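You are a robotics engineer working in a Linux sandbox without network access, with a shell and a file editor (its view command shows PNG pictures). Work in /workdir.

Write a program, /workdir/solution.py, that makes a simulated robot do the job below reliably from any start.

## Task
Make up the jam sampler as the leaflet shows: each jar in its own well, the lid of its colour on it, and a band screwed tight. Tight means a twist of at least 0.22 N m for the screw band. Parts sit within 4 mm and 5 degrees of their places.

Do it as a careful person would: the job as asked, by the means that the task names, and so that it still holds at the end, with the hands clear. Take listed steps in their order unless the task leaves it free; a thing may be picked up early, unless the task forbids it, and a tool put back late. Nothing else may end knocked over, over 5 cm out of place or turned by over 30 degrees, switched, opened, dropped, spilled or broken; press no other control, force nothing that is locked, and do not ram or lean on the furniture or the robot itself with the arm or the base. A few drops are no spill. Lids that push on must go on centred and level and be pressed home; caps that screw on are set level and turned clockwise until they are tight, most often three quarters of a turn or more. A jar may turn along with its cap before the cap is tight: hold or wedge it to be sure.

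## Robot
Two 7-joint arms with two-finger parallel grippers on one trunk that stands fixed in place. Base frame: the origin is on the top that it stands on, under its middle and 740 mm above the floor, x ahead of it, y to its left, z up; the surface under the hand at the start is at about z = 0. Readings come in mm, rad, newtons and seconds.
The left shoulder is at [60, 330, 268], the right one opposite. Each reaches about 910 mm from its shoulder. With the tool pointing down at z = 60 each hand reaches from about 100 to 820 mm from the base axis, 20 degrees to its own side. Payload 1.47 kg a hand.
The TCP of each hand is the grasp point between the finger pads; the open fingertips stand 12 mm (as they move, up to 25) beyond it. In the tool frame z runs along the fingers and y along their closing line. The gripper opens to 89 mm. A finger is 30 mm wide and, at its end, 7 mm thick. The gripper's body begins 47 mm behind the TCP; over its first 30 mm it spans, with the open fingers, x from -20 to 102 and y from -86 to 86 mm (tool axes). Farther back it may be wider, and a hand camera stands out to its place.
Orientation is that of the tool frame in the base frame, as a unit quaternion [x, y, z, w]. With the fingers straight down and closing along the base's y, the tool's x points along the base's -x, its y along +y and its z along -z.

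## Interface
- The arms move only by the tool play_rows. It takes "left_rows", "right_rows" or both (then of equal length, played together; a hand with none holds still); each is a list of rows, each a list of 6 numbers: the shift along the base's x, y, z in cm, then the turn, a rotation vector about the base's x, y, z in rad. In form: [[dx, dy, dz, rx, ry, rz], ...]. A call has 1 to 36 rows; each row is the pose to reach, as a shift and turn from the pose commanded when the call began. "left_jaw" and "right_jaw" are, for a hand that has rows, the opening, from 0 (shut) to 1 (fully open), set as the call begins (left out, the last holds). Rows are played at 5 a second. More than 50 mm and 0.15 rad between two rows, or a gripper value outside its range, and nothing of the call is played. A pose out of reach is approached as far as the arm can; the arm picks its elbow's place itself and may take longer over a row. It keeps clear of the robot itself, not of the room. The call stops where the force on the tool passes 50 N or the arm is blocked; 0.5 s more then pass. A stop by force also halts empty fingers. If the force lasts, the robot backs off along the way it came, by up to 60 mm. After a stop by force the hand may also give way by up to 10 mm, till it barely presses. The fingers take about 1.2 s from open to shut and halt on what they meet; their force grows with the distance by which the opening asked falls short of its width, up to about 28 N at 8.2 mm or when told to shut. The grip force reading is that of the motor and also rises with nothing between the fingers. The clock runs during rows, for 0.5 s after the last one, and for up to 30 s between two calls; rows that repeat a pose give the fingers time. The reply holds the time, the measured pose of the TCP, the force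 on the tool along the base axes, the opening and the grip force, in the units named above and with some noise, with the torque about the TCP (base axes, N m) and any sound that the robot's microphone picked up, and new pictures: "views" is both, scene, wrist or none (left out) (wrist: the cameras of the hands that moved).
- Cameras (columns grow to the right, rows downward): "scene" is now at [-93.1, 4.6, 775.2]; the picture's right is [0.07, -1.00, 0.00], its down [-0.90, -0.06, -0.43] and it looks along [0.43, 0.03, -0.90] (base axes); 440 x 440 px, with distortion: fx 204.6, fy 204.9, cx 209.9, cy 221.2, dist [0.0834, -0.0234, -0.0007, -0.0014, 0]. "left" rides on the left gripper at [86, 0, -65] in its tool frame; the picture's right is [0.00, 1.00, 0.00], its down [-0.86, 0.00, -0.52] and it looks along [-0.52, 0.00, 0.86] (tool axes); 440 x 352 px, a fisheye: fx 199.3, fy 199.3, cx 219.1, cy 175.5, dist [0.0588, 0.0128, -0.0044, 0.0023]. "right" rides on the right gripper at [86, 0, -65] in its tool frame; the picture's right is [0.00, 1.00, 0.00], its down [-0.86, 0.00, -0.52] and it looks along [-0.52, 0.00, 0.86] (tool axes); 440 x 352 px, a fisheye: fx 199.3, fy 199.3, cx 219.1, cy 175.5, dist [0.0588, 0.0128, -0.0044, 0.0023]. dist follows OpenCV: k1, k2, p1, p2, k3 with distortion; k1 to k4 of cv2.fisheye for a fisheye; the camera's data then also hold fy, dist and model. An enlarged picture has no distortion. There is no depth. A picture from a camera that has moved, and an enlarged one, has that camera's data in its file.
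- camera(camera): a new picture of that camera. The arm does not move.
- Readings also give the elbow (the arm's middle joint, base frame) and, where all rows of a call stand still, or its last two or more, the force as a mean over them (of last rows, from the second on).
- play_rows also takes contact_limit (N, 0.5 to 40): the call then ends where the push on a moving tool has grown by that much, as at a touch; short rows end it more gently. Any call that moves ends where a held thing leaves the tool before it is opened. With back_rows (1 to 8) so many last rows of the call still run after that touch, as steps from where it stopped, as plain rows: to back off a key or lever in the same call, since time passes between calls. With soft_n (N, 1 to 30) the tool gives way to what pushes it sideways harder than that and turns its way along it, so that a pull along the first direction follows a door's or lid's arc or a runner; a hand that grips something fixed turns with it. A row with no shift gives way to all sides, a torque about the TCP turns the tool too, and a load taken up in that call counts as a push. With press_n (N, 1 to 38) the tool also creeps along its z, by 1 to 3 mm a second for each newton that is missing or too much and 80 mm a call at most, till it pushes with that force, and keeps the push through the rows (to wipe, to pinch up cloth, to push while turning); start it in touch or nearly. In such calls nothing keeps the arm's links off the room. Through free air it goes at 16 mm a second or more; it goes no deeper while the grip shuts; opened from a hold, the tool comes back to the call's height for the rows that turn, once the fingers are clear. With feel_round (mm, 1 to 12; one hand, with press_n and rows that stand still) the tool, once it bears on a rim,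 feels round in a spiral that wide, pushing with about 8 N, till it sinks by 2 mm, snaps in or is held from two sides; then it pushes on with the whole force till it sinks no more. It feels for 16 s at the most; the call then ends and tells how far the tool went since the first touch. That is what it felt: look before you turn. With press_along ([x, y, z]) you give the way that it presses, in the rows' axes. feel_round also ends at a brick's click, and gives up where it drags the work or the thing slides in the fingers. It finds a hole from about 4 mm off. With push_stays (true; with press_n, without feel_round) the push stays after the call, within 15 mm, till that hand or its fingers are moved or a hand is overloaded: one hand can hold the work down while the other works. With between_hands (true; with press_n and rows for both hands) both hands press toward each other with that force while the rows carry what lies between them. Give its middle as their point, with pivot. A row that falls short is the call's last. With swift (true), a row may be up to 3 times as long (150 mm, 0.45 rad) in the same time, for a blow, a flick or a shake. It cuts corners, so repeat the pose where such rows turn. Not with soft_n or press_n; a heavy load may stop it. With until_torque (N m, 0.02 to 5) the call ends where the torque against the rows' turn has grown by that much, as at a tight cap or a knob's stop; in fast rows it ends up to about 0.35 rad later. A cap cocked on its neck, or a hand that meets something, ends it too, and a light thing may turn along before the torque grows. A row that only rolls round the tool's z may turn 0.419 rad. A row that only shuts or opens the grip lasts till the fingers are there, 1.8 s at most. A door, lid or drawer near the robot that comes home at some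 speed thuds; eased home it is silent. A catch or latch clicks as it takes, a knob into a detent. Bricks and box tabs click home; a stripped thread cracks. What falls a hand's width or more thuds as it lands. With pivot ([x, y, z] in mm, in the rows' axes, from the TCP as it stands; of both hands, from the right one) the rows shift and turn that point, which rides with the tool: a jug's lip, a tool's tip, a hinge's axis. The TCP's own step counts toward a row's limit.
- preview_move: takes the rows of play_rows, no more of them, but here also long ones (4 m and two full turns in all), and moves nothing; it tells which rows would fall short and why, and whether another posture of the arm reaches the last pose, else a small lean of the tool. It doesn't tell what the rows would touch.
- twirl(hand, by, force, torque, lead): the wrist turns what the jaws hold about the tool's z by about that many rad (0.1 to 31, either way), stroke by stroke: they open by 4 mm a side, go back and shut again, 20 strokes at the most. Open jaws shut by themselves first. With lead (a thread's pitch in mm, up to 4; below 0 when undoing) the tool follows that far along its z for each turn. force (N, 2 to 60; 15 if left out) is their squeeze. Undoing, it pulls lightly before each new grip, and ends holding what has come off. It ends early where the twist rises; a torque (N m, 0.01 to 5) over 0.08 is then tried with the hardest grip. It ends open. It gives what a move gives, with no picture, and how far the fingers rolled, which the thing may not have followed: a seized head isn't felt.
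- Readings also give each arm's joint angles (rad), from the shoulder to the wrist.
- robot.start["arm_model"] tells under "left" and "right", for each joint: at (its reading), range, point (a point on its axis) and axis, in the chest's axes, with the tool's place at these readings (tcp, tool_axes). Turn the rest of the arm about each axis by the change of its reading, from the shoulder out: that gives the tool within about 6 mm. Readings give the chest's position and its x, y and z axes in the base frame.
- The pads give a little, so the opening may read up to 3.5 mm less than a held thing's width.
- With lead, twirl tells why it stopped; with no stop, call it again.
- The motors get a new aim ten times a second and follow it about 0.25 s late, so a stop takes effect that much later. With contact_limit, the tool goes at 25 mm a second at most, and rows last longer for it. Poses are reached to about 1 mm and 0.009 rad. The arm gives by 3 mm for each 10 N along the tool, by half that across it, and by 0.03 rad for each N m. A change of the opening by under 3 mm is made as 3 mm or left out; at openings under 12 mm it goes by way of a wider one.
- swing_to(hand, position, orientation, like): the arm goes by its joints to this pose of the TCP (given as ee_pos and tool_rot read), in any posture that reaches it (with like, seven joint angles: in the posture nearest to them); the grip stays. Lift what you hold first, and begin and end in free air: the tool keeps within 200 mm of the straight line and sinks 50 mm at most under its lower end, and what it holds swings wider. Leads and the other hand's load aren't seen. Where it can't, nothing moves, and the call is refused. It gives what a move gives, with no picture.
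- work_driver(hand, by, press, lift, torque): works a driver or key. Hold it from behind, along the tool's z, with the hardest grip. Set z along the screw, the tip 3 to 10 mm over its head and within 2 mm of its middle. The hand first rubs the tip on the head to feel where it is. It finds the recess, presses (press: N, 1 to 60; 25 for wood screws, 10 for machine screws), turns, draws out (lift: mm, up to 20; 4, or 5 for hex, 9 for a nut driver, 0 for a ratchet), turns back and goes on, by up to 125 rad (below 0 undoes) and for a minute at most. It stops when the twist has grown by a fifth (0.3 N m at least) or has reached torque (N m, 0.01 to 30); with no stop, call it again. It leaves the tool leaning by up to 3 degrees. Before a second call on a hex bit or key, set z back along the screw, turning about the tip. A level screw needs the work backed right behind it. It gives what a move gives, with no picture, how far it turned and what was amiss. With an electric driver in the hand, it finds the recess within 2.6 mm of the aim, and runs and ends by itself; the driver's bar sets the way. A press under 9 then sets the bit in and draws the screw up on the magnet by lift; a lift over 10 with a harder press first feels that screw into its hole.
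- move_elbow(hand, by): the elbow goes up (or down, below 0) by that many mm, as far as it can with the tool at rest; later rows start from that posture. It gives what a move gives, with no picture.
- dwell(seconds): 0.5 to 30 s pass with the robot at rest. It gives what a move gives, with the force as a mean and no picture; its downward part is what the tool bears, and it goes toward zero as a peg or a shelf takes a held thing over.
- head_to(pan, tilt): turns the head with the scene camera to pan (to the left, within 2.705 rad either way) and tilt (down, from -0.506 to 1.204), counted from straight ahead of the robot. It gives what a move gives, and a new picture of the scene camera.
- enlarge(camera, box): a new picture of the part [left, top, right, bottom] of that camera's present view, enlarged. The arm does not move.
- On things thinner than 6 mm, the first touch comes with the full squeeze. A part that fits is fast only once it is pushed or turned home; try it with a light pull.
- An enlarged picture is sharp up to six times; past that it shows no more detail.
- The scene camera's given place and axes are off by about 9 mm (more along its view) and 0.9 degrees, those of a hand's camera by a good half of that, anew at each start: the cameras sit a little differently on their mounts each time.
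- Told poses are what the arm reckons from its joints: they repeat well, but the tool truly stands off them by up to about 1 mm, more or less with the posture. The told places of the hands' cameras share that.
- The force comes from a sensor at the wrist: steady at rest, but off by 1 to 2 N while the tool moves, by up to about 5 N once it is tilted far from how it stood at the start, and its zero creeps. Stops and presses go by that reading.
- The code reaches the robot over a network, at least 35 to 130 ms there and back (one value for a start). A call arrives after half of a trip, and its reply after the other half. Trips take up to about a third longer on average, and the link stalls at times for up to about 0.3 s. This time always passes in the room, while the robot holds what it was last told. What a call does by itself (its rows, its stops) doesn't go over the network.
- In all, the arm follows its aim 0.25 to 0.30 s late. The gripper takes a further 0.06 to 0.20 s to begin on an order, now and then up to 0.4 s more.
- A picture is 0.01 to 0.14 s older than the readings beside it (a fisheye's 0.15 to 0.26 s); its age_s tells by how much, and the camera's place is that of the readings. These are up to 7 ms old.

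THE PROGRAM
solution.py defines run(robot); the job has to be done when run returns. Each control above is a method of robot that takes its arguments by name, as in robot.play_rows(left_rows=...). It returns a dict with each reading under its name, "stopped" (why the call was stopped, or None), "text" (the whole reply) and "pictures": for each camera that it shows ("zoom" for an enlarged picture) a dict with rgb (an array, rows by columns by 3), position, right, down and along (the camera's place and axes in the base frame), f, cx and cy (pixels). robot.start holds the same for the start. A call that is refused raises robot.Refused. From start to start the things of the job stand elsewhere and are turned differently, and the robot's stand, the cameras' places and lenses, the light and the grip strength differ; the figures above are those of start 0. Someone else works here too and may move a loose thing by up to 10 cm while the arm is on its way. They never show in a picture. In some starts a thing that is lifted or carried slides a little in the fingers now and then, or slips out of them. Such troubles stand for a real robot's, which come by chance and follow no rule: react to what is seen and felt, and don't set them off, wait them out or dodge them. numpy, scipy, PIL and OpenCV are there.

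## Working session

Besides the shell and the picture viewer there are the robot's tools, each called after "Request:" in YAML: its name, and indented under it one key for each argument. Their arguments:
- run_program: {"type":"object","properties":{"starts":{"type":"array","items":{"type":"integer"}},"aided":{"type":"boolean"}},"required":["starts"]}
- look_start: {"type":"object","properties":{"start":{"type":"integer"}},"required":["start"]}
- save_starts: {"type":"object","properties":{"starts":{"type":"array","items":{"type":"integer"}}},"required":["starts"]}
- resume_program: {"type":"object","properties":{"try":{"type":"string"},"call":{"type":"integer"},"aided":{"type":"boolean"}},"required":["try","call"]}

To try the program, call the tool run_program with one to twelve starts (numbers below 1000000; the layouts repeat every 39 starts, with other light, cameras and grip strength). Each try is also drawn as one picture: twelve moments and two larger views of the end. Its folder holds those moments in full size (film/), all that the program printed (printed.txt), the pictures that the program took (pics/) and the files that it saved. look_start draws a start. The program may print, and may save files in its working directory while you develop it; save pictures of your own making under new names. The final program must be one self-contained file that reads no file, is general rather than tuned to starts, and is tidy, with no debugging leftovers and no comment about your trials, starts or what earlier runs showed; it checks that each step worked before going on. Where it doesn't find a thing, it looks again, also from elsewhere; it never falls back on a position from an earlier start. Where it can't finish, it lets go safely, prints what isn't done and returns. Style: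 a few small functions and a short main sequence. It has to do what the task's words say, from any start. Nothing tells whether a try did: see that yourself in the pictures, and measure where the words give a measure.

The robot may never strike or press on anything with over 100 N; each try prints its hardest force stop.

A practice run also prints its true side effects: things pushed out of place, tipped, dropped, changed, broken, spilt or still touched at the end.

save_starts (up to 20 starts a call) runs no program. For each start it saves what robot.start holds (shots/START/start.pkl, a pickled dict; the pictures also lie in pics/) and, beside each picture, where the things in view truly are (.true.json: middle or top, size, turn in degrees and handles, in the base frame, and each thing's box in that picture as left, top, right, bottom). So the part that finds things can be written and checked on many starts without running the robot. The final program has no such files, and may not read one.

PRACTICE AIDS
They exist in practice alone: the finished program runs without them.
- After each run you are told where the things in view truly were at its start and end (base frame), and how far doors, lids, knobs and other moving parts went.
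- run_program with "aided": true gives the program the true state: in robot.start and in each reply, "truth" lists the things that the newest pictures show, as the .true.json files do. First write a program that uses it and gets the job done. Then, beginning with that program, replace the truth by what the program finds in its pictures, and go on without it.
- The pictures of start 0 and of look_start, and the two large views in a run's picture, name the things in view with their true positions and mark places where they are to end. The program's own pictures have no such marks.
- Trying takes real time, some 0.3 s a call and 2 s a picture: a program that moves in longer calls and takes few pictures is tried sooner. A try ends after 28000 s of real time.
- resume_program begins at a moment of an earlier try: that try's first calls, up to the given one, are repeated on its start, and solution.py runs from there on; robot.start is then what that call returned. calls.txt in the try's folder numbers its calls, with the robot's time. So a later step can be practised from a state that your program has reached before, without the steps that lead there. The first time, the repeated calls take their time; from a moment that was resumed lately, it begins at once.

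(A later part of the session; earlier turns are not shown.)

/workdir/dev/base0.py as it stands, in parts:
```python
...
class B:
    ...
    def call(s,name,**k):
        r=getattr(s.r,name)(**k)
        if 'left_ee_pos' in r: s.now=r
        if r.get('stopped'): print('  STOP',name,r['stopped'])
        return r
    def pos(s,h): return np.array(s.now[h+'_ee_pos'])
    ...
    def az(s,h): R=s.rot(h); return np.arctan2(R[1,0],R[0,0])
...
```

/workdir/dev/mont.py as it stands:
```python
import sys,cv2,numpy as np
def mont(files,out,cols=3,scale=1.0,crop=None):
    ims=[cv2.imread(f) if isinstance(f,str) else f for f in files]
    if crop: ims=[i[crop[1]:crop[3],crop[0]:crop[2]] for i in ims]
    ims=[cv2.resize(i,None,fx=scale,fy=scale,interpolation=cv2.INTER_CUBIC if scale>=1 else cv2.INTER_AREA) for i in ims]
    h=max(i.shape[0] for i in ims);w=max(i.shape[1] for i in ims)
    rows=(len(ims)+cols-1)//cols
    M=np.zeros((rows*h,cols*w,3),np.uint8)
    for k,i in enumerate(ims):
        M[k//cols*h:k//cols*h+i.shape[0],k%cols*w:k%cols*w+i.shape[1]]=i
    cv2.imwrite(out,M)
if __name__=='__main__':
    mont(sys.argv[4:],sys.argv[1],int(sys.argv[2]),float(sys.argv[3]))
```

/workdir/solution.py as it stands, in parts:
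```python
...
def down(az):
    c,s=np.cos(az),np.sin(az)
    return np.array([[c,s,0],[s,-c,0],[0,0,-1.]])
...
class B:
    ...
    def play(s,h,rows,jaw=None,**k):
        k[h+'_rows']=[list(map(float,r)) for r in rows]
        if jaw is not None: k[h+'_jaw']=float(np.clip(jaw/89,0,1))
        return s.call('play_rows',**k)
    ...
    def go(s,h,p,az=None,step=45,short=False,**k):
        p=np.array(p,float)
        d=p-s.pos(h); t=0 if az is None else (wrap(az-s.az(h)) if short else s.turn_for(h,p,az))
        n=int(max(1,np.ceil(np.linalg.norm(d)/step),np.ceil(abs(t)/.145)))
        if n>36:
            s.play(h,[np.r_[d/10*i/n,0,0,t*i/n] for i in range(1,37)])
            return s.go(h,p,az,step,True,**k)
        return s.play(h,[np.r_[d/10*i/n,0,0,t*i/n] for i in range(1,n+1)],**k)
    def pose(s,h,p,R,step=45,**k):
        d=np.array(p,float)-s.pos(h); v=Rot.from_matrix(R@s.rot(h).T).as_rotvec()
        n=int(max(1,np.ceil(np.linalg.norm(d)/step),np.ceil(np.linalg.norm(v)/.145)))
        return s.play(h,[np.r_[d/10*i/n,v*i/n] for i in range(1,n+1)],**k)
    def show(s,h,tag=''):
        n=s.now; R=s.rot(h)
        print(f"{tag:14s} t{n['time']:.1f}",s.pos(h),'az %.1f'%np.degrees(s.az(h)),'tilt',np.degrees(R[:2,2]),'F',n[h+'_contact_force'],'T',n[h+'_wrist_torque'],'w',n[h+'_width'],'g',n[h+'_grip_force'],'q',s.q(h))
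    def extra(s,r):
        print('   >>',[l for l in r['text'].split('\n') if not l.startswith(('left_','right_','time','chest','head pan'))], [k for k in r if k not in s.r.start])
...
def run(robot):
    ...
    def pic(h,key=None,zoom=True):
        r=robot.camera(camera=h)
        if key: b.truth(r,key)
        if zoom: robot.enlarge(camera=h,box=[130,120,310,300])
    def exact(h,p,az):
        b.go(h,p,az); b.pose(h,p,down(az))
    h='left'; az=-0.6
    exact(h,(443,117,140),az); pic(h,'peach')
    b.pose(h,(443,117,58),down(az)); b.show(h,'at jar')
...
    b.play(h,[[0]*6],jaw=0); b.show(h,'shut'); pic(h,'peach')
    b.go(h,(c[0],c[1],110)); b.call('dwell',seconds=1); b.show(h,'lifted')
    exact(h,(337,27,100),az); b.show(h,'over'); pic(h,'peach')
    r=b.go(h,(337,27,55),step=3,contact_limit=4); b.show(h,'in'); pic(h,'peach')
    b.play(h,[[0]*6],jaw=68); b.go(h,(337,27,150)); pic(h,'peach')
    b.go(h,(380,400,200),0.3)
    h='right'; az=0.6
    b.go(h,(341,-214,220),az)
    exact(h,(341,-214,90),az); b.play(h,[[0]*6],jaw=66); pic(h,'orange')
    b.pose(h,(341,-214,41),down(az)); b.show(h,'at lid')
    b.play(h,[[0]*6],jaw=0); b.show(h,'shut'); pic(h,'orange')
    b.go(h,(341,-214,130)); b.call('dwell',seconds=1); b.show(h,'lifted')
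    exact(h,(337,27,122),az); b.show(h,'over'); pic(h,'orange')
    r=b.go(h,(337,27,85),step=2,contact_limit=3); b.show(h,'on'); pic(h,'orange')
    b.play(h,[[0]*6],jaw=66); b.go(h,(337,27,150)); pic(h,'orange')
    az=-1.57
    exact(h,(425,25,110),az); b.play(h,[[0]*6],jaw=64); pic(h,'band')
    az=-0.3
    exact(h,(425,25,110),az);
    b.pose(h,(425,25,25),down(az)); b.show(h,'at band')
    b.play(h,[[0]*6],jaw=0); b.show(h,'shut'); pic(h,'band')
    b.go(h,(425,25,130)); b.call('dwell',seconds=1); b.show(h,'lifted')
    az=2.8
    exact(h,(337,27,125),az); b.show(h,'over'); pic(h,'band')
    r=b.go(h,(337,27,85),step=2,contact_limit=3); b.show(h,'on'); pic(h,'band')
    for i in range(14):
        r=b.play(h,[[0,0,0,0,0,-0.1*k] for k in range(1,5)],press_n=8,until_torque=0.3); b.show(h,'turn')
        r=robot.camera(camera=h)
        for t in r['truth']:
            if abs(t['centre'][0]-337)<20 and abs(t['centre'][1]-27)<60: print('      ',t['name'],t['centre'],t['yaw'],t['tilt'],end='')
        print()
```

View /workdir/view/a.png

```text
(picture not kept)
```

```bash
cd /workdir
python3 - <<'E'
s=open('solution.py').read()
s=s.replace("""    b.play(h,[[0]*6],jaw=0); b.show(h,'shut'); pic(h,'peach')
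    b.go(h,(443,117,110));""","""    c=[t for t in robot.camera(camera=h)['truth'] if 'peach' in t['name']][0]['centre']
    if abs(c[0]-443)+abs(c[1]-117)>4:
        b.go(h,(443,117,110)); az=1.57; exact(h,(c[0],c[1],110),az); b.pose(h,(c[0],c[1],58),down(az))
    b.play(h,[[0]*6],jaw=0); b.show(h,'shut'); pic(h,'peach')
    b.go(h,(c[0],c[1],110));""")
s=s.replace("exact(h,(337,27,95),az)","exact(h,(337,27,100),az)").replace("exact(h,(337,27,112),az)","exact(h,(337,27,122),az)").replace("exact(h,(337,27,115),az)","exact(h,(337,27,125),az)").replace("b.show(h,'turn'); b.extra(r)","b.show(h,'turn')")
open('solution.py','w').write(s)
E
```

```text
(no output)
```

Request:
run_program:
  starts: [0]
  aided: true

```text
start 0: the program ran to its end; ended at 91 s after 94 calls; force stops 0; side effects: js band0 is still touched; picture: runs/007_start0/film.png
truly, at the start (base frame, mm): jam caddy middle [323.0, 70.0, 14.0], turned -90.0 degrees; strawberry jam jar middle [190.0, 74.0, 35.0], turned -139.0 degrees; red flat lid middle [337.0, -301.0, 22.0], turned 177.0 degrees; grape jam jar middle [545.0, 327.0, 35.0], turned 86.0 degrees; purple flat lid middle [253.0, -209.0, 22.0], turned 177.0 degrees; peach jam jar middle [443.0, 117.0, 35.0], turned -64.0 degrees; orange flat lid middle [341.0, -214.0, 22.0], turned 177.0 degrees; mint jam jar middle [145.0, 180.0, 35.0], turned 72.0 degrees; green flat lid middle [249.0, -297.0, 22.0], turned 177.0 degrees; screw band middle [425.0, 25.0, 7.0], turned -177.0 degrees; screw band middle [66.0, -187.0, 7.0], turned 38.0 degrees; screw band middle [33.0, 172.0, 7.0], turned -26.0 degrees; screw band middle [223.0, 313.0, 7.0], turned -120.0 degrees; sampler leaflet middle [631.0, 49.0, 133.0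], turned -97.0 degrees; lid rest middle [295.0, -255.0, 10.0], turned -93.0 degrees
truly, at the end (base frame, mm): jam caddy middle [323.0, 70.0, 14.0], turned -90.0 degrees; strawberry jam jar middle [190.0, 74.0, 35.0], turned -139.0 degrees; red flat lid middle [337.0, -301.0, 22.0], turned 177.0 degrees; grape jam jar middle [545.0, 327.0, 35.0], turned 86.0 degrees; purple flat lid middle [253.0, -209.0, 22.0], turned 177.0 degrees; peach jam jar middle [338.0, 27.0, 47.0], turned -72.0 degrees; orange flat lid middle [339.0, 27.0, 82.0], turned 174.0 degrees; mint jam jar middle [145.0, 180.0, 35.0], turned 72.0 degrees; green flat lid middle [249.0, -297.0, 22.0], turned 177.0 degrees; screw band middle [338.0, 28.0, 79.0], turned 39.0 degrees; screw band middle [66.0, -187.0, 7.0], turned 38.0 degrees; screw band middle [33.0, 172.0, 7.0], turned -26.0 degrees; screw band middle [223.0, 313.0, 7.0], turned -120.0 degrees; sampler leaflet middle [631.0, 49.0, 133.0], turned -97.0 degrees; lid rest middle [295.0, -255.0, 10.0], turned -93.0 degrees
160.0 0
turn           t82.6 [337.2  28.   98.1] az -23.1 tilt [0.41 0.27] F [-0.2, -1.1, 8.0] T [-0.08, 0.09, 0.04] w 56.2 g 27.4 q [ 0.38  0.16  0.54  2.29 -0.13  0.72  1.41]
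       jam caddy [323.0, 70.0, 14.0] -90.0 0       peach jam jar [338.0, 28.0, 47.0] -69.0 0       orange flat lid [338.0, 28.0, 82.0] 177.0 0       screw band [338.0, 28.0, 81.0] 177.0 0
turn           t84.1 [337.3  28.   97.8] az -46.1 tilt [0.24 0.27] F [0.4, -0.4, 5.9] T [-0.06, 0.1, 0.03] w 56.2 g 27.4 q [ 0.42  0.15  0.49  2.29 -0.11  0.71  1.8 ]
       jam caddy [323.0, 70.0, 14.0] -90.0 0       peach jam jar [338.0, 28.0, 47.0] -69.0 0       orange flat lid [338.0, 28.0, 82.0] 177.0 0       screw band [338.0, 28.0, 80.0] 154.0 0
turn           t85.5 [337.3  27.9  97.5] az -68.9 tilt [0.16 0.44] F [0.0, -0.4, 5.8] T [0.0, 0.1, 0.02] w 56.2 g 27.4 q [ 0.46  0.15  0.45  2.29 -0.1   0.71  2.19]
       jam caddy [323.0, 70.0, 14.0] -90.0 0       peach jam jar [338.0, 28.0, 47.0] -69.0 0       orange flat lid [338.0, 28.0, 82.0] 177.0 0       screw band [338.0, 28.0, 80.0] 131.0 0
turn           t87.0 [337.2  28.   97.2] az -91.6 tilt [ 0.32 -0.  ] F [-0.4, -1.0, 7.8] T [0.02, 0.12, 0.03] w 56.2 g 27.0 q [ 0.5   0.15  0.41  2.29 -0.1   0.72  2.58]
       jam caddy [323.0, 70.0, 14.0] -90.0 0       peach jam jar [338.0, 28.0, 47.0] -70.0 0       orange flat lid [338.0, 28.0, 82.0] 177.0 0       screw band [338.0, 28.0, 80.0] 108.0 0
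turn           t88.5 [337.4  27.9  96.9] az -114.7 tilt [0.23 0.28] F [0.2, -1.0, 7.3] T [-0.07, -0.02, 0.02] w 56.2 g 27.2 q [ 0.54  0.15  0.37  2.29 -0.08  0.71  2.97]
       jam caddy [323.0, 70.0, 14.0] -90.0 0       peach jam jar [338.0, 28.0, 47.0] -70.0 0       orange flat lid [338.0, 28.0, 82.0] 177.0 0       screw band [338.0, 28.0, 79.0] 85.0 0
turn           t90.0 [337.6  28.1  96.2] az -137.5 tilt [0.21 0.08] F [-0.2, -1.1, 8.2] T [0.06, 0.12, 0.03] w 56.2 g 27.4 q [ 1.89  0.26 -0.99  2.28  0.32  0.74  3.08]
       jam caddy [323.0, 70.0, 14.0] -90.0 0       peach jam jar [338.0, 28.0, 47.0] -70.0 0       orange flat lid [338.0, 28.0, 82.0] 177.0 0       screw band [338.0, 28.0, 79.0] 62.0 0
turn           t91.4 [338.2  27.5  95.6] az -160.8 tilt [-0.13  0.09] F [0.2, -1.3, 6.2] T [0.06, 0.1, 0.04] w 56.2 g 27.3 q [ 2.23  0.74 -1.43  2.22  0.9   1.02  3.08]
       jam caddy [323.0, 70.0, 14.0] -90.0 0       peach jam jar [338.0, 27.0, 47.0] -72.0 0       orange flat lid [339.0, 27.0, 82.0] 174.0 0       screw band [338.0, 27.0, 79.0] 39.0 0
```

```bash
cd /workdir; head -52 runs/007_start0/printed.txt | grep -v "7.0\] .* 0 \[0.0, 14" | sed 's/ q \[.*//; s/jam caddy \[323.0, 70.0, 14.0\] -90.0 0//; s/  */ /g' | cut -c1-190;  python3 dev/mont.py view/a.png 5 0.8 $(ls runs/007_start0/pics/*zoom.png); tail -32 runs/007_start0/calls.txt | tr '\n' ';'
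```

```text
 T peach jam jar [443.0, 117.0, 35.0] -64.0 0 [0.0, 70.0]
at jar t7.7 [442.7 116.7 57.7] az -34.1 tilt [-0.21 -0.3 ] F [0.2, 0.1, -0.3] T [0.0, 0.01, 0.01] w 88.8 g 0.1
shut t9.9 [442.9 117.2 58.1] az -34.0 tilt [-0.03 -0.11] F [-0.6, -0.4, -0.1] T [0.03, -0.03, 0.0] w 55.5 g 27.1
 T peach jam jar [442.0, 117.0, 35.0] -64.0 0 [0.0, 70.0]
lifted t12.7 [442.9 117.4 109.8] az -34.0 tilt [-0.03 -0.11] F [-0.1, 0.1, -2.1] T [-0.02, -0.01, 0.0] w 55.5 g 27.2
over t14.9 [336.6 26.6 100.2] az -34.4 tilt [ 0. -0.] F [0.1, -0.2, -1.9] T [0.04, 0.0, 0.0] w 55.5 g 27.4
 T peach jam jar [336.0, 26.0, 77.0] -65.0 0 [42.0, 112.0]
 STOP play_rows stopped in row 13 (left hand): the force on the tool changed by as much as was asked; the commanded pose now lies on the row's line, as far along as the tool got
in t18.4 [337.1 26.8 70.1] az -34.4 tilt [ 0. -0.] F [-0.1, 0.0, -2.0] T [-0.01, -0.02, 0.0] w 55.5 g 27.1
 T peach jam jar [336.0, 26.0, 47.0] -65.0 0 [12.0, 82.0]
 T peach jam jar [336.0, 26.0, 47.0] -65.0 0 [12.0, 82.0]
 T orange flat lid [341.0, -214.0, 22.0] 177.0 0 [20.0, 24.0]
at lid t32.7 [ 341.4 -214.3 40.6] az 34.3 tilt [-0.33 -0.1 ] F [0.2, 0.0, 0.1] T [0.01, 0.02, 0.0] w 65.9 g 0.0
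shut t34.6 [ 341.4 -214.4 41. ] az 34.3 tilt [-0.19 -0.18] F [0.3, -0.1, 0.2] T [0.02, 0.04, 0.0] w 48.8 g 27.1
 T orange flat lid [342.0, -214.0, 22.0] 178.0 0 [20.0, 24.0]
lifted t37.3 [ 340.2 -213.8 129.7] az 34.3 tilt [-0.19 -0.18] F [0.2, -0.1, 0.0] T [0.01, 0.03, 0.0] w 48.8 g 27.6
over t40.7 [336.7 27.3 122.2] az 34.3 tilt [-0.29 -0.21] F [0.2, -0.2, 0.2] T [0.02, 0.02, 0.0] w 48.8 g 27.1
 T orange flat lid [337.0, 27.0, 103.0] 178.0 0 [101.0, 105.0]
 STOP play_rows stopped in row 12 (right hand): the force on the tool changed by as much as was asked; the commanded pose now lies on the row's line, as far along as the tool got
on t43.7 [337.4 27.2 103.5] az 34.4 tilt [-0.29 -0.21] F [0.5, 0.1, 0.8] T [-0.01, 0.05, 0.01] w 48.8 g 27.5
 T orange flat lid [338.0, 27.0, 85.0] 178.0 0 [83.0, 87.0]
 T orange flat lid [336.0, 26.0, 82.0] -178.0 0 [80.0, 84.0]
at band t56.7 [424.5 25.2 25.5] az -17.0 tilt [ 0.34 -0.05] F [0.3, 0.1, 0.2] T [-0.02, 0.04, -0.01] w 65.5 g 0.2
shut t58.6 [424.1 25. 25.5] az -17.0 tilt [ 0.34 -0.05] F [0.1, -0.1, 0.3] T [0.0, 0.03, 0.0] w 56.2 g 27.7
lifted t61.5 [425.3 25. 129.8] az -17.0 tilt [ 0.34 -0.05] F [0.4, -0.1, 0.0] T [0.0, 0.07, 0.0] w 56.2 g 27.4
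over t67.3 [337.5 27.1 124.5] az 160.4 tilt [-0.11 0.02] F [0.2, 0.2, 0.3] T [-0.03, 0.04, 0.0] w 56.2 g 27.5
 T screw band [338.0, 27.0, 106.0] 1.0 0 [99.0, 113.0]
 STOP play_rows stopped in row 14 (right hand): the force on the tool changed by as much as was asked; the commanded pose now lies on the row's line, as far along as the tool got
on t70.8 [337.1 26.5 100.9] az 160.4 tilt [-0.11 0.02] F [0.3, 0.2, 0.5] T [-0.05, 0.04, 0.0] w 56.2 g 27.7
 T screw band [337.0, 27.0, 83.0] 1.0 0 [75.0, 90.0]
turn t72.4 [337.2 27.6 100.6] az 137.7 tilt [-0.17 0.19] F [-1.3, -0.9, 7.0] T [-0.09, 0.12, 0.04] w 56.2 g 27.5
 peach jam jar [337.0, 28.0, 47.0] -68.0 0 orange flat lid [338.0, 28.0, 82.0] 178.0 0 screw band [337.0, 28.0, 82.0] -22.0 0
turn t73.8 [337.3 27.7 100.3] az 114.7 tilt [-0.13 0.22] F [-1.5, -0.7, 7.0] T [-0.09, 0.07, 0.04] w 56.2 g 27.9
 peach jam jar [338.0, 28.0, 47.0] -68.0 0 orange flat lid [338.0, 28.0, 82.0] 178.0 0 screw band [338.0, 28.0, 82.0] -45.0 0
turn t75.3 [337.3 27.8 99.9] az 91.8 tilt [-0.08 0.24] F [-1.2, -0.7, 7.1] T [-0.07, 0.07, 0.04] w 56.2 g 27.3
 peach jam jar [338.0, 28.0, 47.0] -68.0 0 orange flat lid [338.0, 28.0, 82.0] 178.0 0 screw band [338.0, 28.0, 82.0] -68.0 0
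turn t76.8 [337.3 27.8 99.6] az 68.8 tilt [0.12 0.22] F [-1.6, -0.3, 6.7] T [-0.06, 0.06, 0.03] w 56.2 g 27.5
 peach jam jar [338.0, 28.0, 47.0] -69.0 0 orange flat lid [338.0, 28.0, 82.0] 178.0 0 screw band [338.0, 28.0, 82.0] -91.0 0
63 67.4 s enlarge;64 70.8 s play_rows;65 70.9 s camera;66 71.0 s enlarge;67 72.4 s play_rows;68 72.4 s camera;69 73.8 s play_rows;70 73.9 s camera;71 75.3 s play_rows;72 75.3 s camera;73 76.8 s play_rows;74 76.9 s camera;75 78.3 s play_rows;76 78.3 s camera;77 79.7 s play_rows;78 79.8 s camera;79 81.2 s play_rows;80 81.2 s camera;81 82.6 s play_rows;82 82.7 s camera;83 84.1 s play_rows;84 84.1 s camera;85 85.5 s play_rows;86 85.6 s camera;87 87.0 s play_rows;88 87.0 s camera;89 88.5 s play_rows;90 88.5 s camera;91 90.0 s play_rows;92 90.0 s camera;93 91.4 s play_rows;94 91.5 s camera;
```

View /workdir/view/a.png

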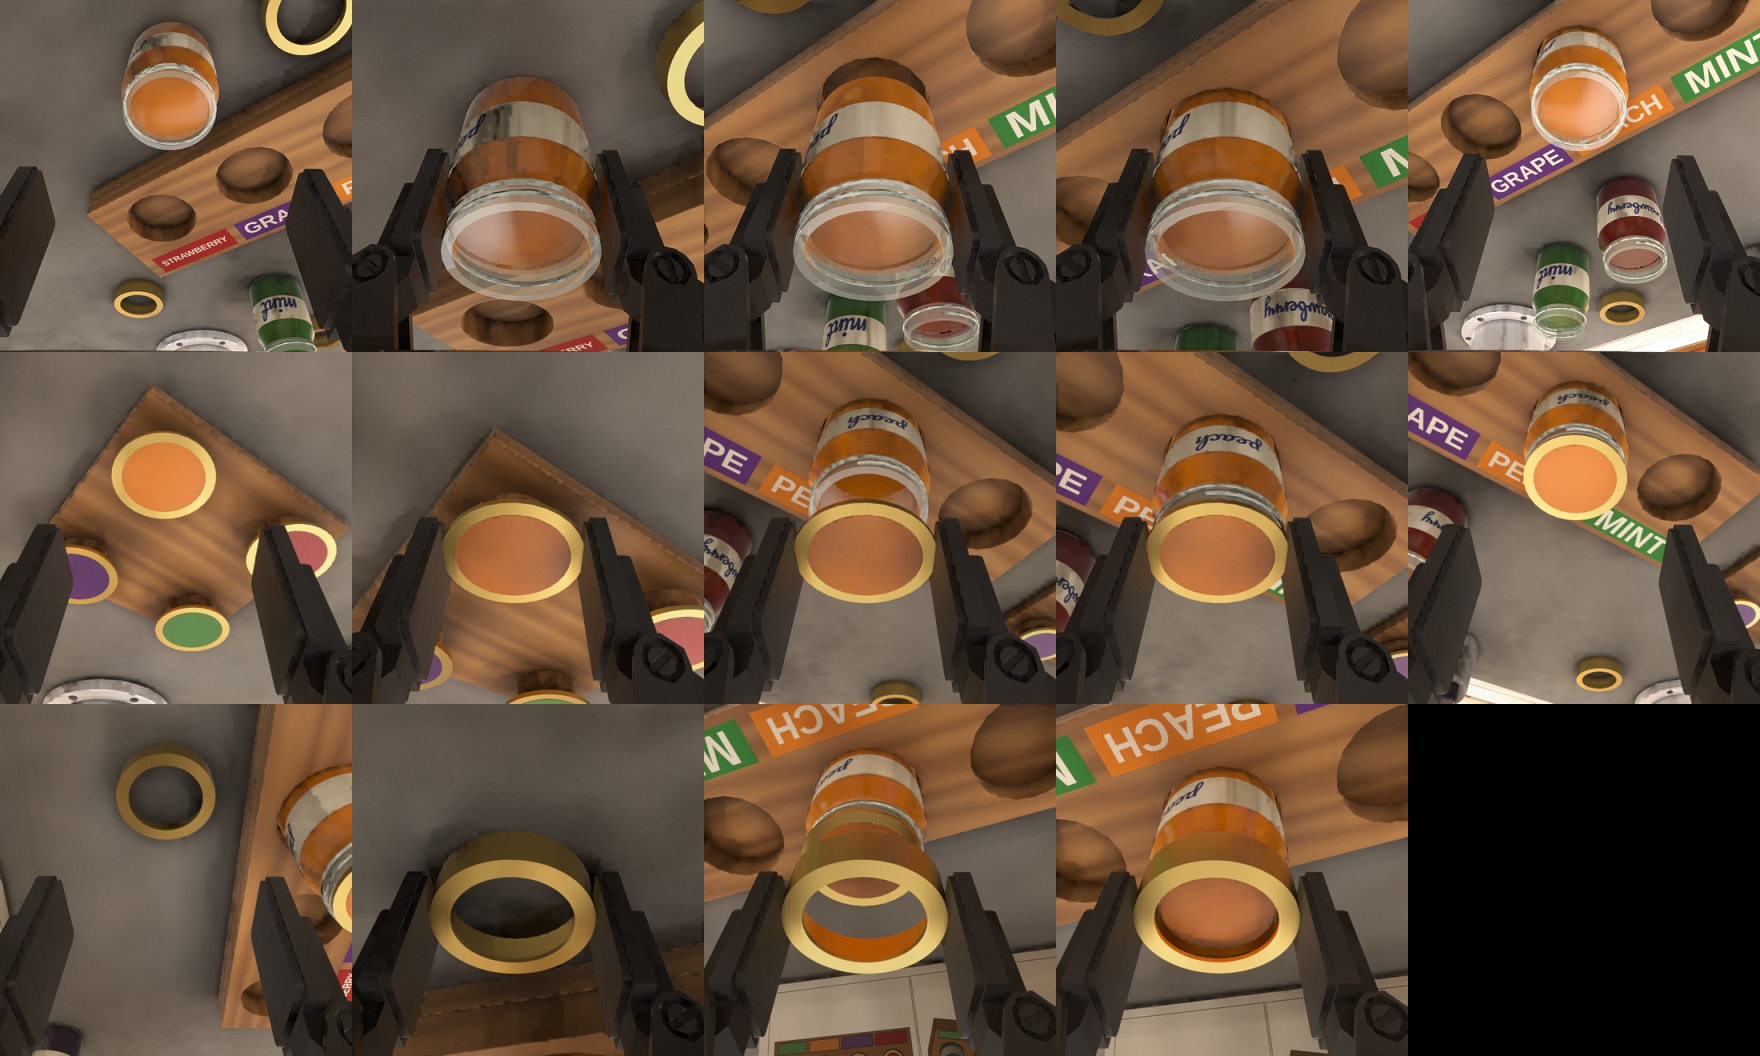

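```bash
cd /workdir
cat dev/base0.py > solution.py; cat >> solution.py <<'E'
def run(robot):
    b=B(robot); h='right'
    b.call('dwell',seconds=0.5)
    def st(tag):
        r=robot.camera(camera=h); n=b.now
        print(tag,b.pos(h),'az %.0f'%np.degrees(b.az(h)),n[h+'_contact_force'],n[h+'_wrist_torque'],[(t['name'][-4:],t['centre'][2],t['yaw']) for t in r['truth'] if abs(t['centre'][0]-337)<20 and abs(t['centre'][1]-27)<60],[k for k in n if k not in robot.start and 'left' not in k and 'right' not in k and 'chest' not in k and k not in ('time','head pan, tilt')])
    b.play(h,[[0]*6],jaw=66)
    b.play(h,[[0,0,0.2,0,0,0.14*k] for k in range(1,30)]); st('back')
    b.play(h,[[0]*6],jaw=0); st('shut')
    for press,n in ((8,12),(16,4),(24,4),(32,4)):
        for i in range(n):
            r=b.play(h,[[0,0,0,0,0,-0.05*k] for k in range(1,4)],press_n=press,push_stays=True); st('turn %d'%press)
E
```

```text
(no output)
```

Request:
resume_program:
  try: "007_start0"
  call: 90
  aided: true

```text
start 0: the program ran to its end; ended at 130 s after 54 calls; force stops 0; side effects: js caddy is still touched; js jar2 is still touched; picture: runs/008_start0/film.png
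truly, at the start (base frame, mm): jam caddy middle [323.0, 70.0, 14.0], turned -90.0 degrees; strawberry jam jar middle [190.0, 74.0, 35.0], turned -139.0 degrees; red flat lid middle [337.0, -301.0, 22.0], turned 177.0 degrees; grape jam jar middle [545.0, 327.0, 35.0], turned 86.0 degrees; purple flat lid middle [253.0, -209.0, 22.0], turned 177.0 degrees; peach jam jar middle [443.0, 117.0, 35.0], turned -64.0 degrees; orange flat lid middle [341.0, -214.0, 22.0], turned 177.0 degrees; mint jam jar middle [145.0, 180.0, 35.0], turned 72.0 degrees; green flat lid middle [249.0, -297.0, 22.0], turned 177.0 degrees; screw band middle [425.0, 25.0, 7.0], turned -177.0 degrees; screw band middle [66.0, -187.0, 7.0], turned 38.0 degrees; screw band middle [33.0, 172.0, 7.0], turned -26.0 degrees; screw band middle [223.0, 313.0, 7.0], turned -120.0 degrees; sampler leaflet middle [631.0, 49.0, 133.0], turned -97.0 degrees; lid rest middle [295.0, -255.0, 10.0], turned -93.0 degrees
truly, at the end (base frame, mm): jam caddy middle [328.0, 72.0, 14.0], turned -92.0 degrees; strawberry jam jar middle [190.0, 74.0, 35.0], turned -139.0 degrees; red flat lid middle [337.0, -301.0, 22.0], turned 177.0 degrees; grape jam jar middle [545.0, 327.0, 35.0], turned 86.0 degrees; purple flat lid middle [253.0, -209.0, 22.0], turned 177.0 degrees; peach jam jar middle [342.0, 30.0, 47.0], turned -157.0 degrees; orange flat lid middle [342.0, 30.0, 82.0], turned 89.0 degrees; mint jam jar middle [145.0, 180.0, 35.0], turned 72.0 degrees; green flat lid middle [249.0, -297.0, 22.0], turned 177.0 degrees; screw band middle [342.0, 30.0, 78.0], turned -95.0 degrees; screw band middle [66.0, -187.0, 7.0], turned 38.0 degrees; screw band middle [33.0, 172.0, 7.0], turned -26.0 degrees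; screw band middle [223.0, 313.0, 7.0], turned -120.0 degrees; sampler leaflet middle [631.0, 49.0, 133.0], turned -97.0 degrees; lid rest middle [295.0, -255.0, 10.0], turned -93.0 degrees
 -1.4, 8.2] [-0.12, 0.18, 0.04] [('addy', 14.0, -90.0), (' jar', 47.0, -70.0), (' lid', 82.0, 176.0), ('band', 79.0, -1.0)] []
turn 8 [336.9  27.8  94.3] az 24 [-1.6, -1.4, 8.2] [-0.06, 0.17, 0.1] [('addy', 14.0, -90.0), (' jar', 47.0, -72.0), (' lid', 82.0, 174.0), ('band', 78.0, -9.0)] []
turn 8 [337.6  28.2  94.5] az 15 [-0.7, -1.2, 7.5] [-0.05, 0.01, 0.19] [('addy', 14.0, -90.0), (' jar', 47.0, -81.0), (' lid', 82.0, 166.0), ('band', 78.0, -18.0)] []
turn 16 [337.3  28.3  92.3] az 7 [-2.6, -3.7, 12.6] [-0.09, 0.16, 0.19] [('addy', 14.0, -90.0), (' jar', 47.0, -87.0), (' lid', 82.0, 159.0), ('band', 78.0, -25.0)] []
turn 16 [337.2  28.4  92.1] az -2 [-4.5, -4.6, 16.5] [-0.12, 0.16, 0.23] [('addy', 14.0, -90.0), (' jar', 47.0, -95.0), (' lid', 82.0, 151.0), ('band', 78.0, -33.0)] []
turn 16 [337.   28.6  92. ] az -10 [-2.3, -3.3, 15.6] [-0.16, 0.22, 0.28] [('addy', 14.0, -90.0), (' jar', 47.0, -103.0), (' lid', 82.0, 143.0), ('band', 78.0, -42.0)] []
turn 16 [337.6  28.1  90. ] az -19 [-1.7, -2.6, 11.6] [-0.13, 0.16, 0.2] [('addy', 14.0, -90.0), (' jar', 47.0, -112.0), (' lid', 82.0, 134.0), ('band', 78.0, -50.0)] []
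turn 24 [337.6  27.9  83.4] az -28 [-3.1, -4.9, 16.7] [-0.2, 0.24, 0.24] [('addy', 14.0, -90.0), (' jar', 47.0, -120.0), (' lid', 82.0, 126.0), ('band', 78.0, -58.0)] []
turn 24 [338.3  27.6  81.7] az -36 [-3.6, -9.6, 23.4] [-0.22, 0.27, 0.31] [('addy', 14.0, -90.0), (' jar', 47.0, -125.0), (' lid', 82.0, 121.0), ('band', 78.0, -64.0)] []
turn 24 [337.9  27.5  73.5] az -45 [-2.5, -5.9, 13.6] [-0.14, 0.22, 0.12] [('addy', 14.0, -90.0), (' jar', 47.0, -126.0), (' lid', 82.0, 120.0), ('band', 78.0, -64.0)] []
turn 24 [337.5  27.5  66.7] az -53 [-3.9, -7.5, 18.8] [-0.13, 0.27, 0.27] [('addy', 14.0, -90.0), (' jar', 47.0, -130.0), (' lid', 82.0, 116.0), ('band', 78.0, -68.0)] []
turn 32 [337.7  28.2  61.2] az -62 [-5.5, -8.3, 25.4] [-0.2, 0.32, 0.31] [('addy', 14.0, -90.0), (' jar', 47.0, -136.0), (' lid', 82.0, 110.0), ('band', 78.0, -75.0)] []
turn 32 [338.4  29.3  54.7] az -70 [-3.9, -6.3, 24.0] [-0.11, 0.25, 0.27] [('addy', 14.0, -90.0), (' jar', 47.0, -143.0), (' lid', 82.0, 103.0), ('band', 78.0, -82.0)] []
turn 32 [338.6  30.   49.4] az -78 [-4.2, -6.9, 27.1] [-0.24, 0.47, 0.54] [('addy', 14.0, -90.0), (' jar', 47.0, -148.0), (' lid', 82.0, 98.0), ('band', 78.0, -87.0)] []
turn 32 [341.9  30.7  49.6] az -87 [0.5, -5.4, 28.9] [-0.34, 0.57, 0.42] [('addy', 14.0, -92.0), (' jar', 47.0, -157.0), (' lid', 82.0, 89.0), ('band', 78.0, -95.0)] []
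```

```bash
cd /workdir; head -14 runs/008_start0/printed.txt | sed "s/('addy', 14.0, -90.0), //"
```

```text
back [337.1  26.7  95.3] az 118 [0.5, 0.2, 0.3] [-0.02, 0.08, -0.01] [(' jar', 47.0, -70.0), (' lid', 82.0, 177.0), ('band', 80.0, 85.0)] []
shut [337.2  26.7  95.5] az 118 [0.6, 0.0, 0.7] [0.0, 0.08, 0.0] [(' jar', 47.0, -70.0), (' lid', 82.0, 177.0), ('band', 80.0, 85.0)] []
turn 8 [337.1  27.3  95.5] az 109 [-2.4, -2.8, 7.9] [0.01, 0.09, 0.03] [(' jar', 47.0, -70.0), (' lid', 82.0, 176.0), ('band', 79.0, 77.0)] []
turn 8 [337.1  27.2  95.4] az 101 [-2.4, -2.8, 8.1] [-0.02, 0.11, 0.04] [(' jar', 47.0, -70.0), (' lid', 82.0, 176.0), ('band', 79.0, 68.0)] []
turn 8 [337.   27.3  95.3] az 92 [-1.8, -3.4, 7.8] [0.01, 0.12, 0.03] [(' jar', 47.0, -70.0), (' lid', 82.0, 176.0), ('band', 79.0, 60.0)] []
turn 8 [337.   27.2  95.2] az 84 [-2.0, -2.9, 7.5] [-0.02, 0.13, 0.04] [(' jar', 47.0, -70.0), (' lid', 82.0, 176.0), ('band', 79.0, 51.0)] []
turn 8 [336.9  27.3  95.1] az 75 [-2.4, -3.0, 7.5] [-0.01, 0.07, 0.04] [(' jar', 47.0, -70.0), (' lid', 82.0, 176.0), ('band', 79.0, 43.0)] []
turn 8 [336.8  27.3  95. ] az 67 [-1.9, -3.0, 7.3] [-0.02, 0.12, 0.04] [(' jar', 47.0, -70.0), (' lid', 82.0, 176.0), ('band', 79.0, 34.0)] []
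turn 8 [336.6  27.4  94.7] az 58 [-2.0, -0.9, 6.3] [0.02, 0.15, 0.02] [(' jar', 47.0, -70.0), (' lid', 82.0, 176.0), ('band', 79.0, 25.0)] []
turn 8 [336.6  27.5  94.6] az 49 [-1.4, -1.1, 6.2] [-0.02, 0.16, 0.04] [(' jar', 47.0, -70.0), (' lid', 82.0, 176.0), ('band', 79.0, 17.0)] []
turn 8 [336.6  27.6  94.5] az 41 [-2.4, -1.4, 8.5] [-0.05, 0.19, 0.03] [(' jar', 47.0, -70.0), (' lid', 82.0, 176.0), ('band', 79.0, 8.0)] []
turn 8 [336.5  27.7  94.4] az 32 [-2.0, -1.4, 8.2] [-0.12, 0.18, 0.04] [(' jar', 47.0, -70.0), (' lid', 82.0, 176.0), ('band', 79.0, -1.0)] []
turn 8 [336.9  27.8  94.3] az 24 [-1.6, -1.4, 8.2] [-0.06, 0.17, 0.1] [(' jar', 47.0, -72.0), (' lid', 82.0, 174.0), ('band', 78.0, -9.0)] []
turn 8 [337.6  28.2  94.5] az 15 [-0.7, -1.2, 7.5] [-0.05, 0.01, 0.19] [(' jar', 47.0, -81.0), (' lid', 82.0, 166.0), ('band', 78.0, -18.0)] []
```

```bash
cd /workdir
cat dev/base0.py > solution.py; cat >> solution.py <<'E'
def run(robot):
    b=B(robot); h='right'
    b.call('dwell',seconds=0.5)
    def st(tag):
        r=robot.camera(camera=h); n=b.now
        print(tag,b.pos(h),'az %.0f'%np.degrees(b.az(h)),n[h+'_contact_force'],n[h+'_wrist_torque'],n[h+'_width'],[(t['centre'][2],t['yaw']) for t in r['truth'] if abs(t['centre'][0]-337)<20 and abs(t['centre'][1]-27)<60],[k for k in n if k not in robot.start and 'left' not in k and 'right' not in k and 'chest' not in k and k not in ('time','head pan, tilt')])
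    b.play(h,[[0]*6],jaw=66)
    b.go(h,(337.5,27.5,115))
    b.play(h,[[0,0,0,0,0,0.14*k] for k in range(1,35)],jaw=44); b.pose(h,(337.3,27.3,111),down(b.az(h))); st('back')
    b.go(h,(337.3,27.3,100),step=2,contact_limit=3); st('touch')
    robot.enlarge(camera=h,box=[130,120,310,300])
    for press,n in ((5,2),(10,2),(20,2),(30,2),(37,8),(30,3),(20,3)):
        for i in range(n):
            r=b.play(h,[[0,0,0,0,0,-0.05*k] for k in range(0,4)],press_n=press,push_stays=True); st('turn %d'%press)
    robot.enlarge(camera=h,box=[130,120,310,300])
    b.play(h,[[0]*6]*4,press_n=37,push_stays=True)
    for i in range(12):
        r=b.play(h,[[0,0,0,0,0,0.015]],press_n=37,push_stays=True); st('undo')
E
```

```text
(no output)
```

Request:
resume_program:
  try: "007_start0"
  call: 90
  aided: true

```text
start 0: the program ran to its end; ended at 150 s after 79 calls; force stops 0; side effects: js band0 is still touched; js lid2 is still touched; picture: runs/009_start0/film.png
truly, at the start (base frame, mm): jam caddy middle [323.0, 70.0, 14.0], turned -90.0 degrees; strawberry jam jar middle [190.0, 74.0, 35.0], turned -139.0 degrees; red flat lid middle [337.0, -301.0, 22.0], turned 177.0 degrees; grape jam jar middle [545.0, 327.0, 35.0], turned 86.0 degrees; purple flat lid middle [253.0, -209.0, 22.0], turned 177.0 degrees; peach jam jar middle [443.0, 117.0, 35.0], turned -64.0 degrees; orange flat lid middle [341.0, -214.0, 22.0], turned 177.0 degrees; mint jam jar middle [145.0, 180.0, 35.0], turned 72.0 degrees; green flat lid middle [249.0, -297.0, 22.0], turned 177.0 degrees; screw band middle [425.0, 25.0, 7.0], turned -177.0 degrees; screw band middle [66.0, -187.0, 7.0], turned 38.0 degrees; screw band middle [33.0, 172.0, 7.0], turned -26.0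 degrees; screw band middle [223.0, 313.0, 7.0], turned -120.0 degrees; sampler leaflet middle [631.0, 49.0, 133.0], turned -97.0 degrees; lid rest middle [295.0, -255.0, 10.0], turned -93.0 degrees
truly, at the end (base frame, mm): jam caddy middle [323.0, 70.0, 14.0], turned -90.0 degrees; strawberry jam jar middle [190.0, 74.0, 35.0], turned -139.0 degrees; red flat lid middle [337.0, -301.0, 22.0], turned 177.0 degrees; grape jam jar middle [545.0, 327.0, 35.0], turned 86.0 degrees; purple flat lid middle [253.0, -209.0, 22.0], turned 177.0 degrees; peach jam jar middle [336.0, 29.0, 47.0], turned -78.0 degrees; orange flat lid middle [336.0, 29.0, 82.0], turned 161.0 degrees; mint jam jar middle [145.0, 180.0, 35.0], turned 72.0 degrees; green flat lid middle [249.0, -297.0, 22.0], turned 177.0 degrees; screw band middle [336.0, 29.0, 78.0], turned -16.0 degrees; screw band middle [66.0, -187.0, 7.0], turned 38.0 degrees; screw band middle [33.0, 172.0, 7.0], turned -26.0 degrees; screw band middle [223.0, 313.0, 7.0], turned -120.0 degrees; sampler leaflet middle [631.0, 49.0, 133.0], turned -97.0 degrees; lid rest middle [295.0, -255.0, 10.0], turned -93.0 degrees
5.6] az 17 [-0.1, -6.8, 30.7] [0.1, 0.23, 0.44] 91.8 [(14.0, -90.0), (47.0, -79.0), (82.0, 159.0), (78.0, -21.0)] []
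turn 30 [349.9  37.9  55.3] az 8 [4.3, -2.7, 26.4] [-0.34, 0.18, 0.22] 90.3 [(14.0, -90.0), (47.0, -80.0), (82.0, 159.0), (78.0, -21.0)] []
turn 30 [352.3  38.9  55.4] az -1 [8.5, -2.5, 28.7] [-0.41, 0.29, 0.33] 90.3 [(14.0, -90.0), (47.0, -80.0), (82.0, 159.0), (78.0, -21.0)] []
turn 20 [351.3  38.1  55.6] az -10 [8.6, -0.6, 21.4] [-0.31, 0.34, 0.27] 89.9 [(14.0, -90.0), (47.0, -80.0), (82.0, 158.0), (78.0, -22.0)] []
turn 20 [351.1  37.7  55.9] az -18 [8.6, -1.8, 21.8] [-0.3, 0.39, 0.24] 88.8 [(14.0, -90.0), (47.0, -81.0), (82.0, 158.0), (78.0, -22.0)] []
turn 20 [351.1  36.9  55.9] az -27 [9.4, -1.3, 19.8] [-0.34, 0.52, 0.29] 88.1 [(14.0, -90.0), (47.0, -81.0), (82.0, 157.0), (78.0, -23.0)] []
undo [351.9  38.1  54.1] az -27 [4.5, -6.8, 36.0] [-0.65, 0.56, 0.04] 90.7 [(14.0, -90.0), (47.0, -81.0), (82.0, 157.0), (78.0, -23.0)] []
undo [351.7  38.2  54. ] az -26 [2.4, -5.9, 37.7] [-0.74, 0.51, -0.07] 90.7 [(14.0, -90.0), (47.0, -81.0), (82.0, 157.0), (78.0, -23.0)] []
undo [351.2  38.3  54.4] az -25 [2.2, -6.2, 37.8] [-0.76, 0.46, -0.14] 90.7 [(14.0, -90.0), (47.0, -81.0), (82.0, 158.0), (78.0, -22.0)] []
undo [350.8  38.5  54.3] az -24 [3.0, -5.4, 36.0] [-0.72, 0.48, -0.1] 90.7 [(14.0, -90.0), (47.0, -81.0), (82.0, 158.0), (78.0, -22.0)] []
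undo [350.6  39.1  54.1] az -24 [1.4, -5.2, 37.9] [-0.78, 0.46, -0.13] 90.7 [(14.0, -90.0), (47.0, -80.0), (82.0, 158.0), (78.0, -22.0)] []
undo [350.4  39.3  54. ] az -23 [1.2, -5.1, 37.9] [-0.77, 0.44, -0.13] 90.7 [(14.0, -90.0), (47.0, -80.0), (82.0, 159.0), (78.0, -21.0)] []
undo [350.   39.5  54.3] az -22 [1.9, -3.9, 35.7] [-0.75, 0.42, -0.17] 90.7 [(14.0, -90.0), (47.0, -80.0), (82.0, 159.0), (78.0, -20.0)] []
undo [349.9  39.8  54.2] az -21 [1.2, -5.0, 38.3] [-0.83, 0.45, -0.08] 90.7 [(14.0, -90.0), (47.0, -79.0), (82.0, 160.0), (78.0, -20.0)] []
undo [349.8  40.   54.2] az -20 [1.3, -5.0, 37.9] [-0.79, 0.43, -0.11] 90.7 [(14.0, -90.0), (47.0, -79.0), (82.0, 160.0), (78.0, -19.0)] []
undo [349.7  40.1  54.2] az -19 [1.9, -1.7, 35.2] [-0.83, 0.4, -0.13] 90.7 [(14.0, -90.0), (47.0, -79.0), (82.0, 160.0), (78.0, -18.0)] []
undo [349.6  40.2  54.1] az -19 [-0.1, -3.2, 37.5] [-0.86, 0.4, -0.11] 90.7 [(14.0, -90.0), (47.0, -79.0), (82.0, 160.0), (78.0, -18.0)] []
undo [349.4  40.5  54.2] az -17 [-0.8, -2.4, 37.8] [-0.9, 0.34, -0.15] 90.7 [(14.0, -90.0), (47.0, -78.0), (82.0, 161.0), (78.0, -16.0)] []
```

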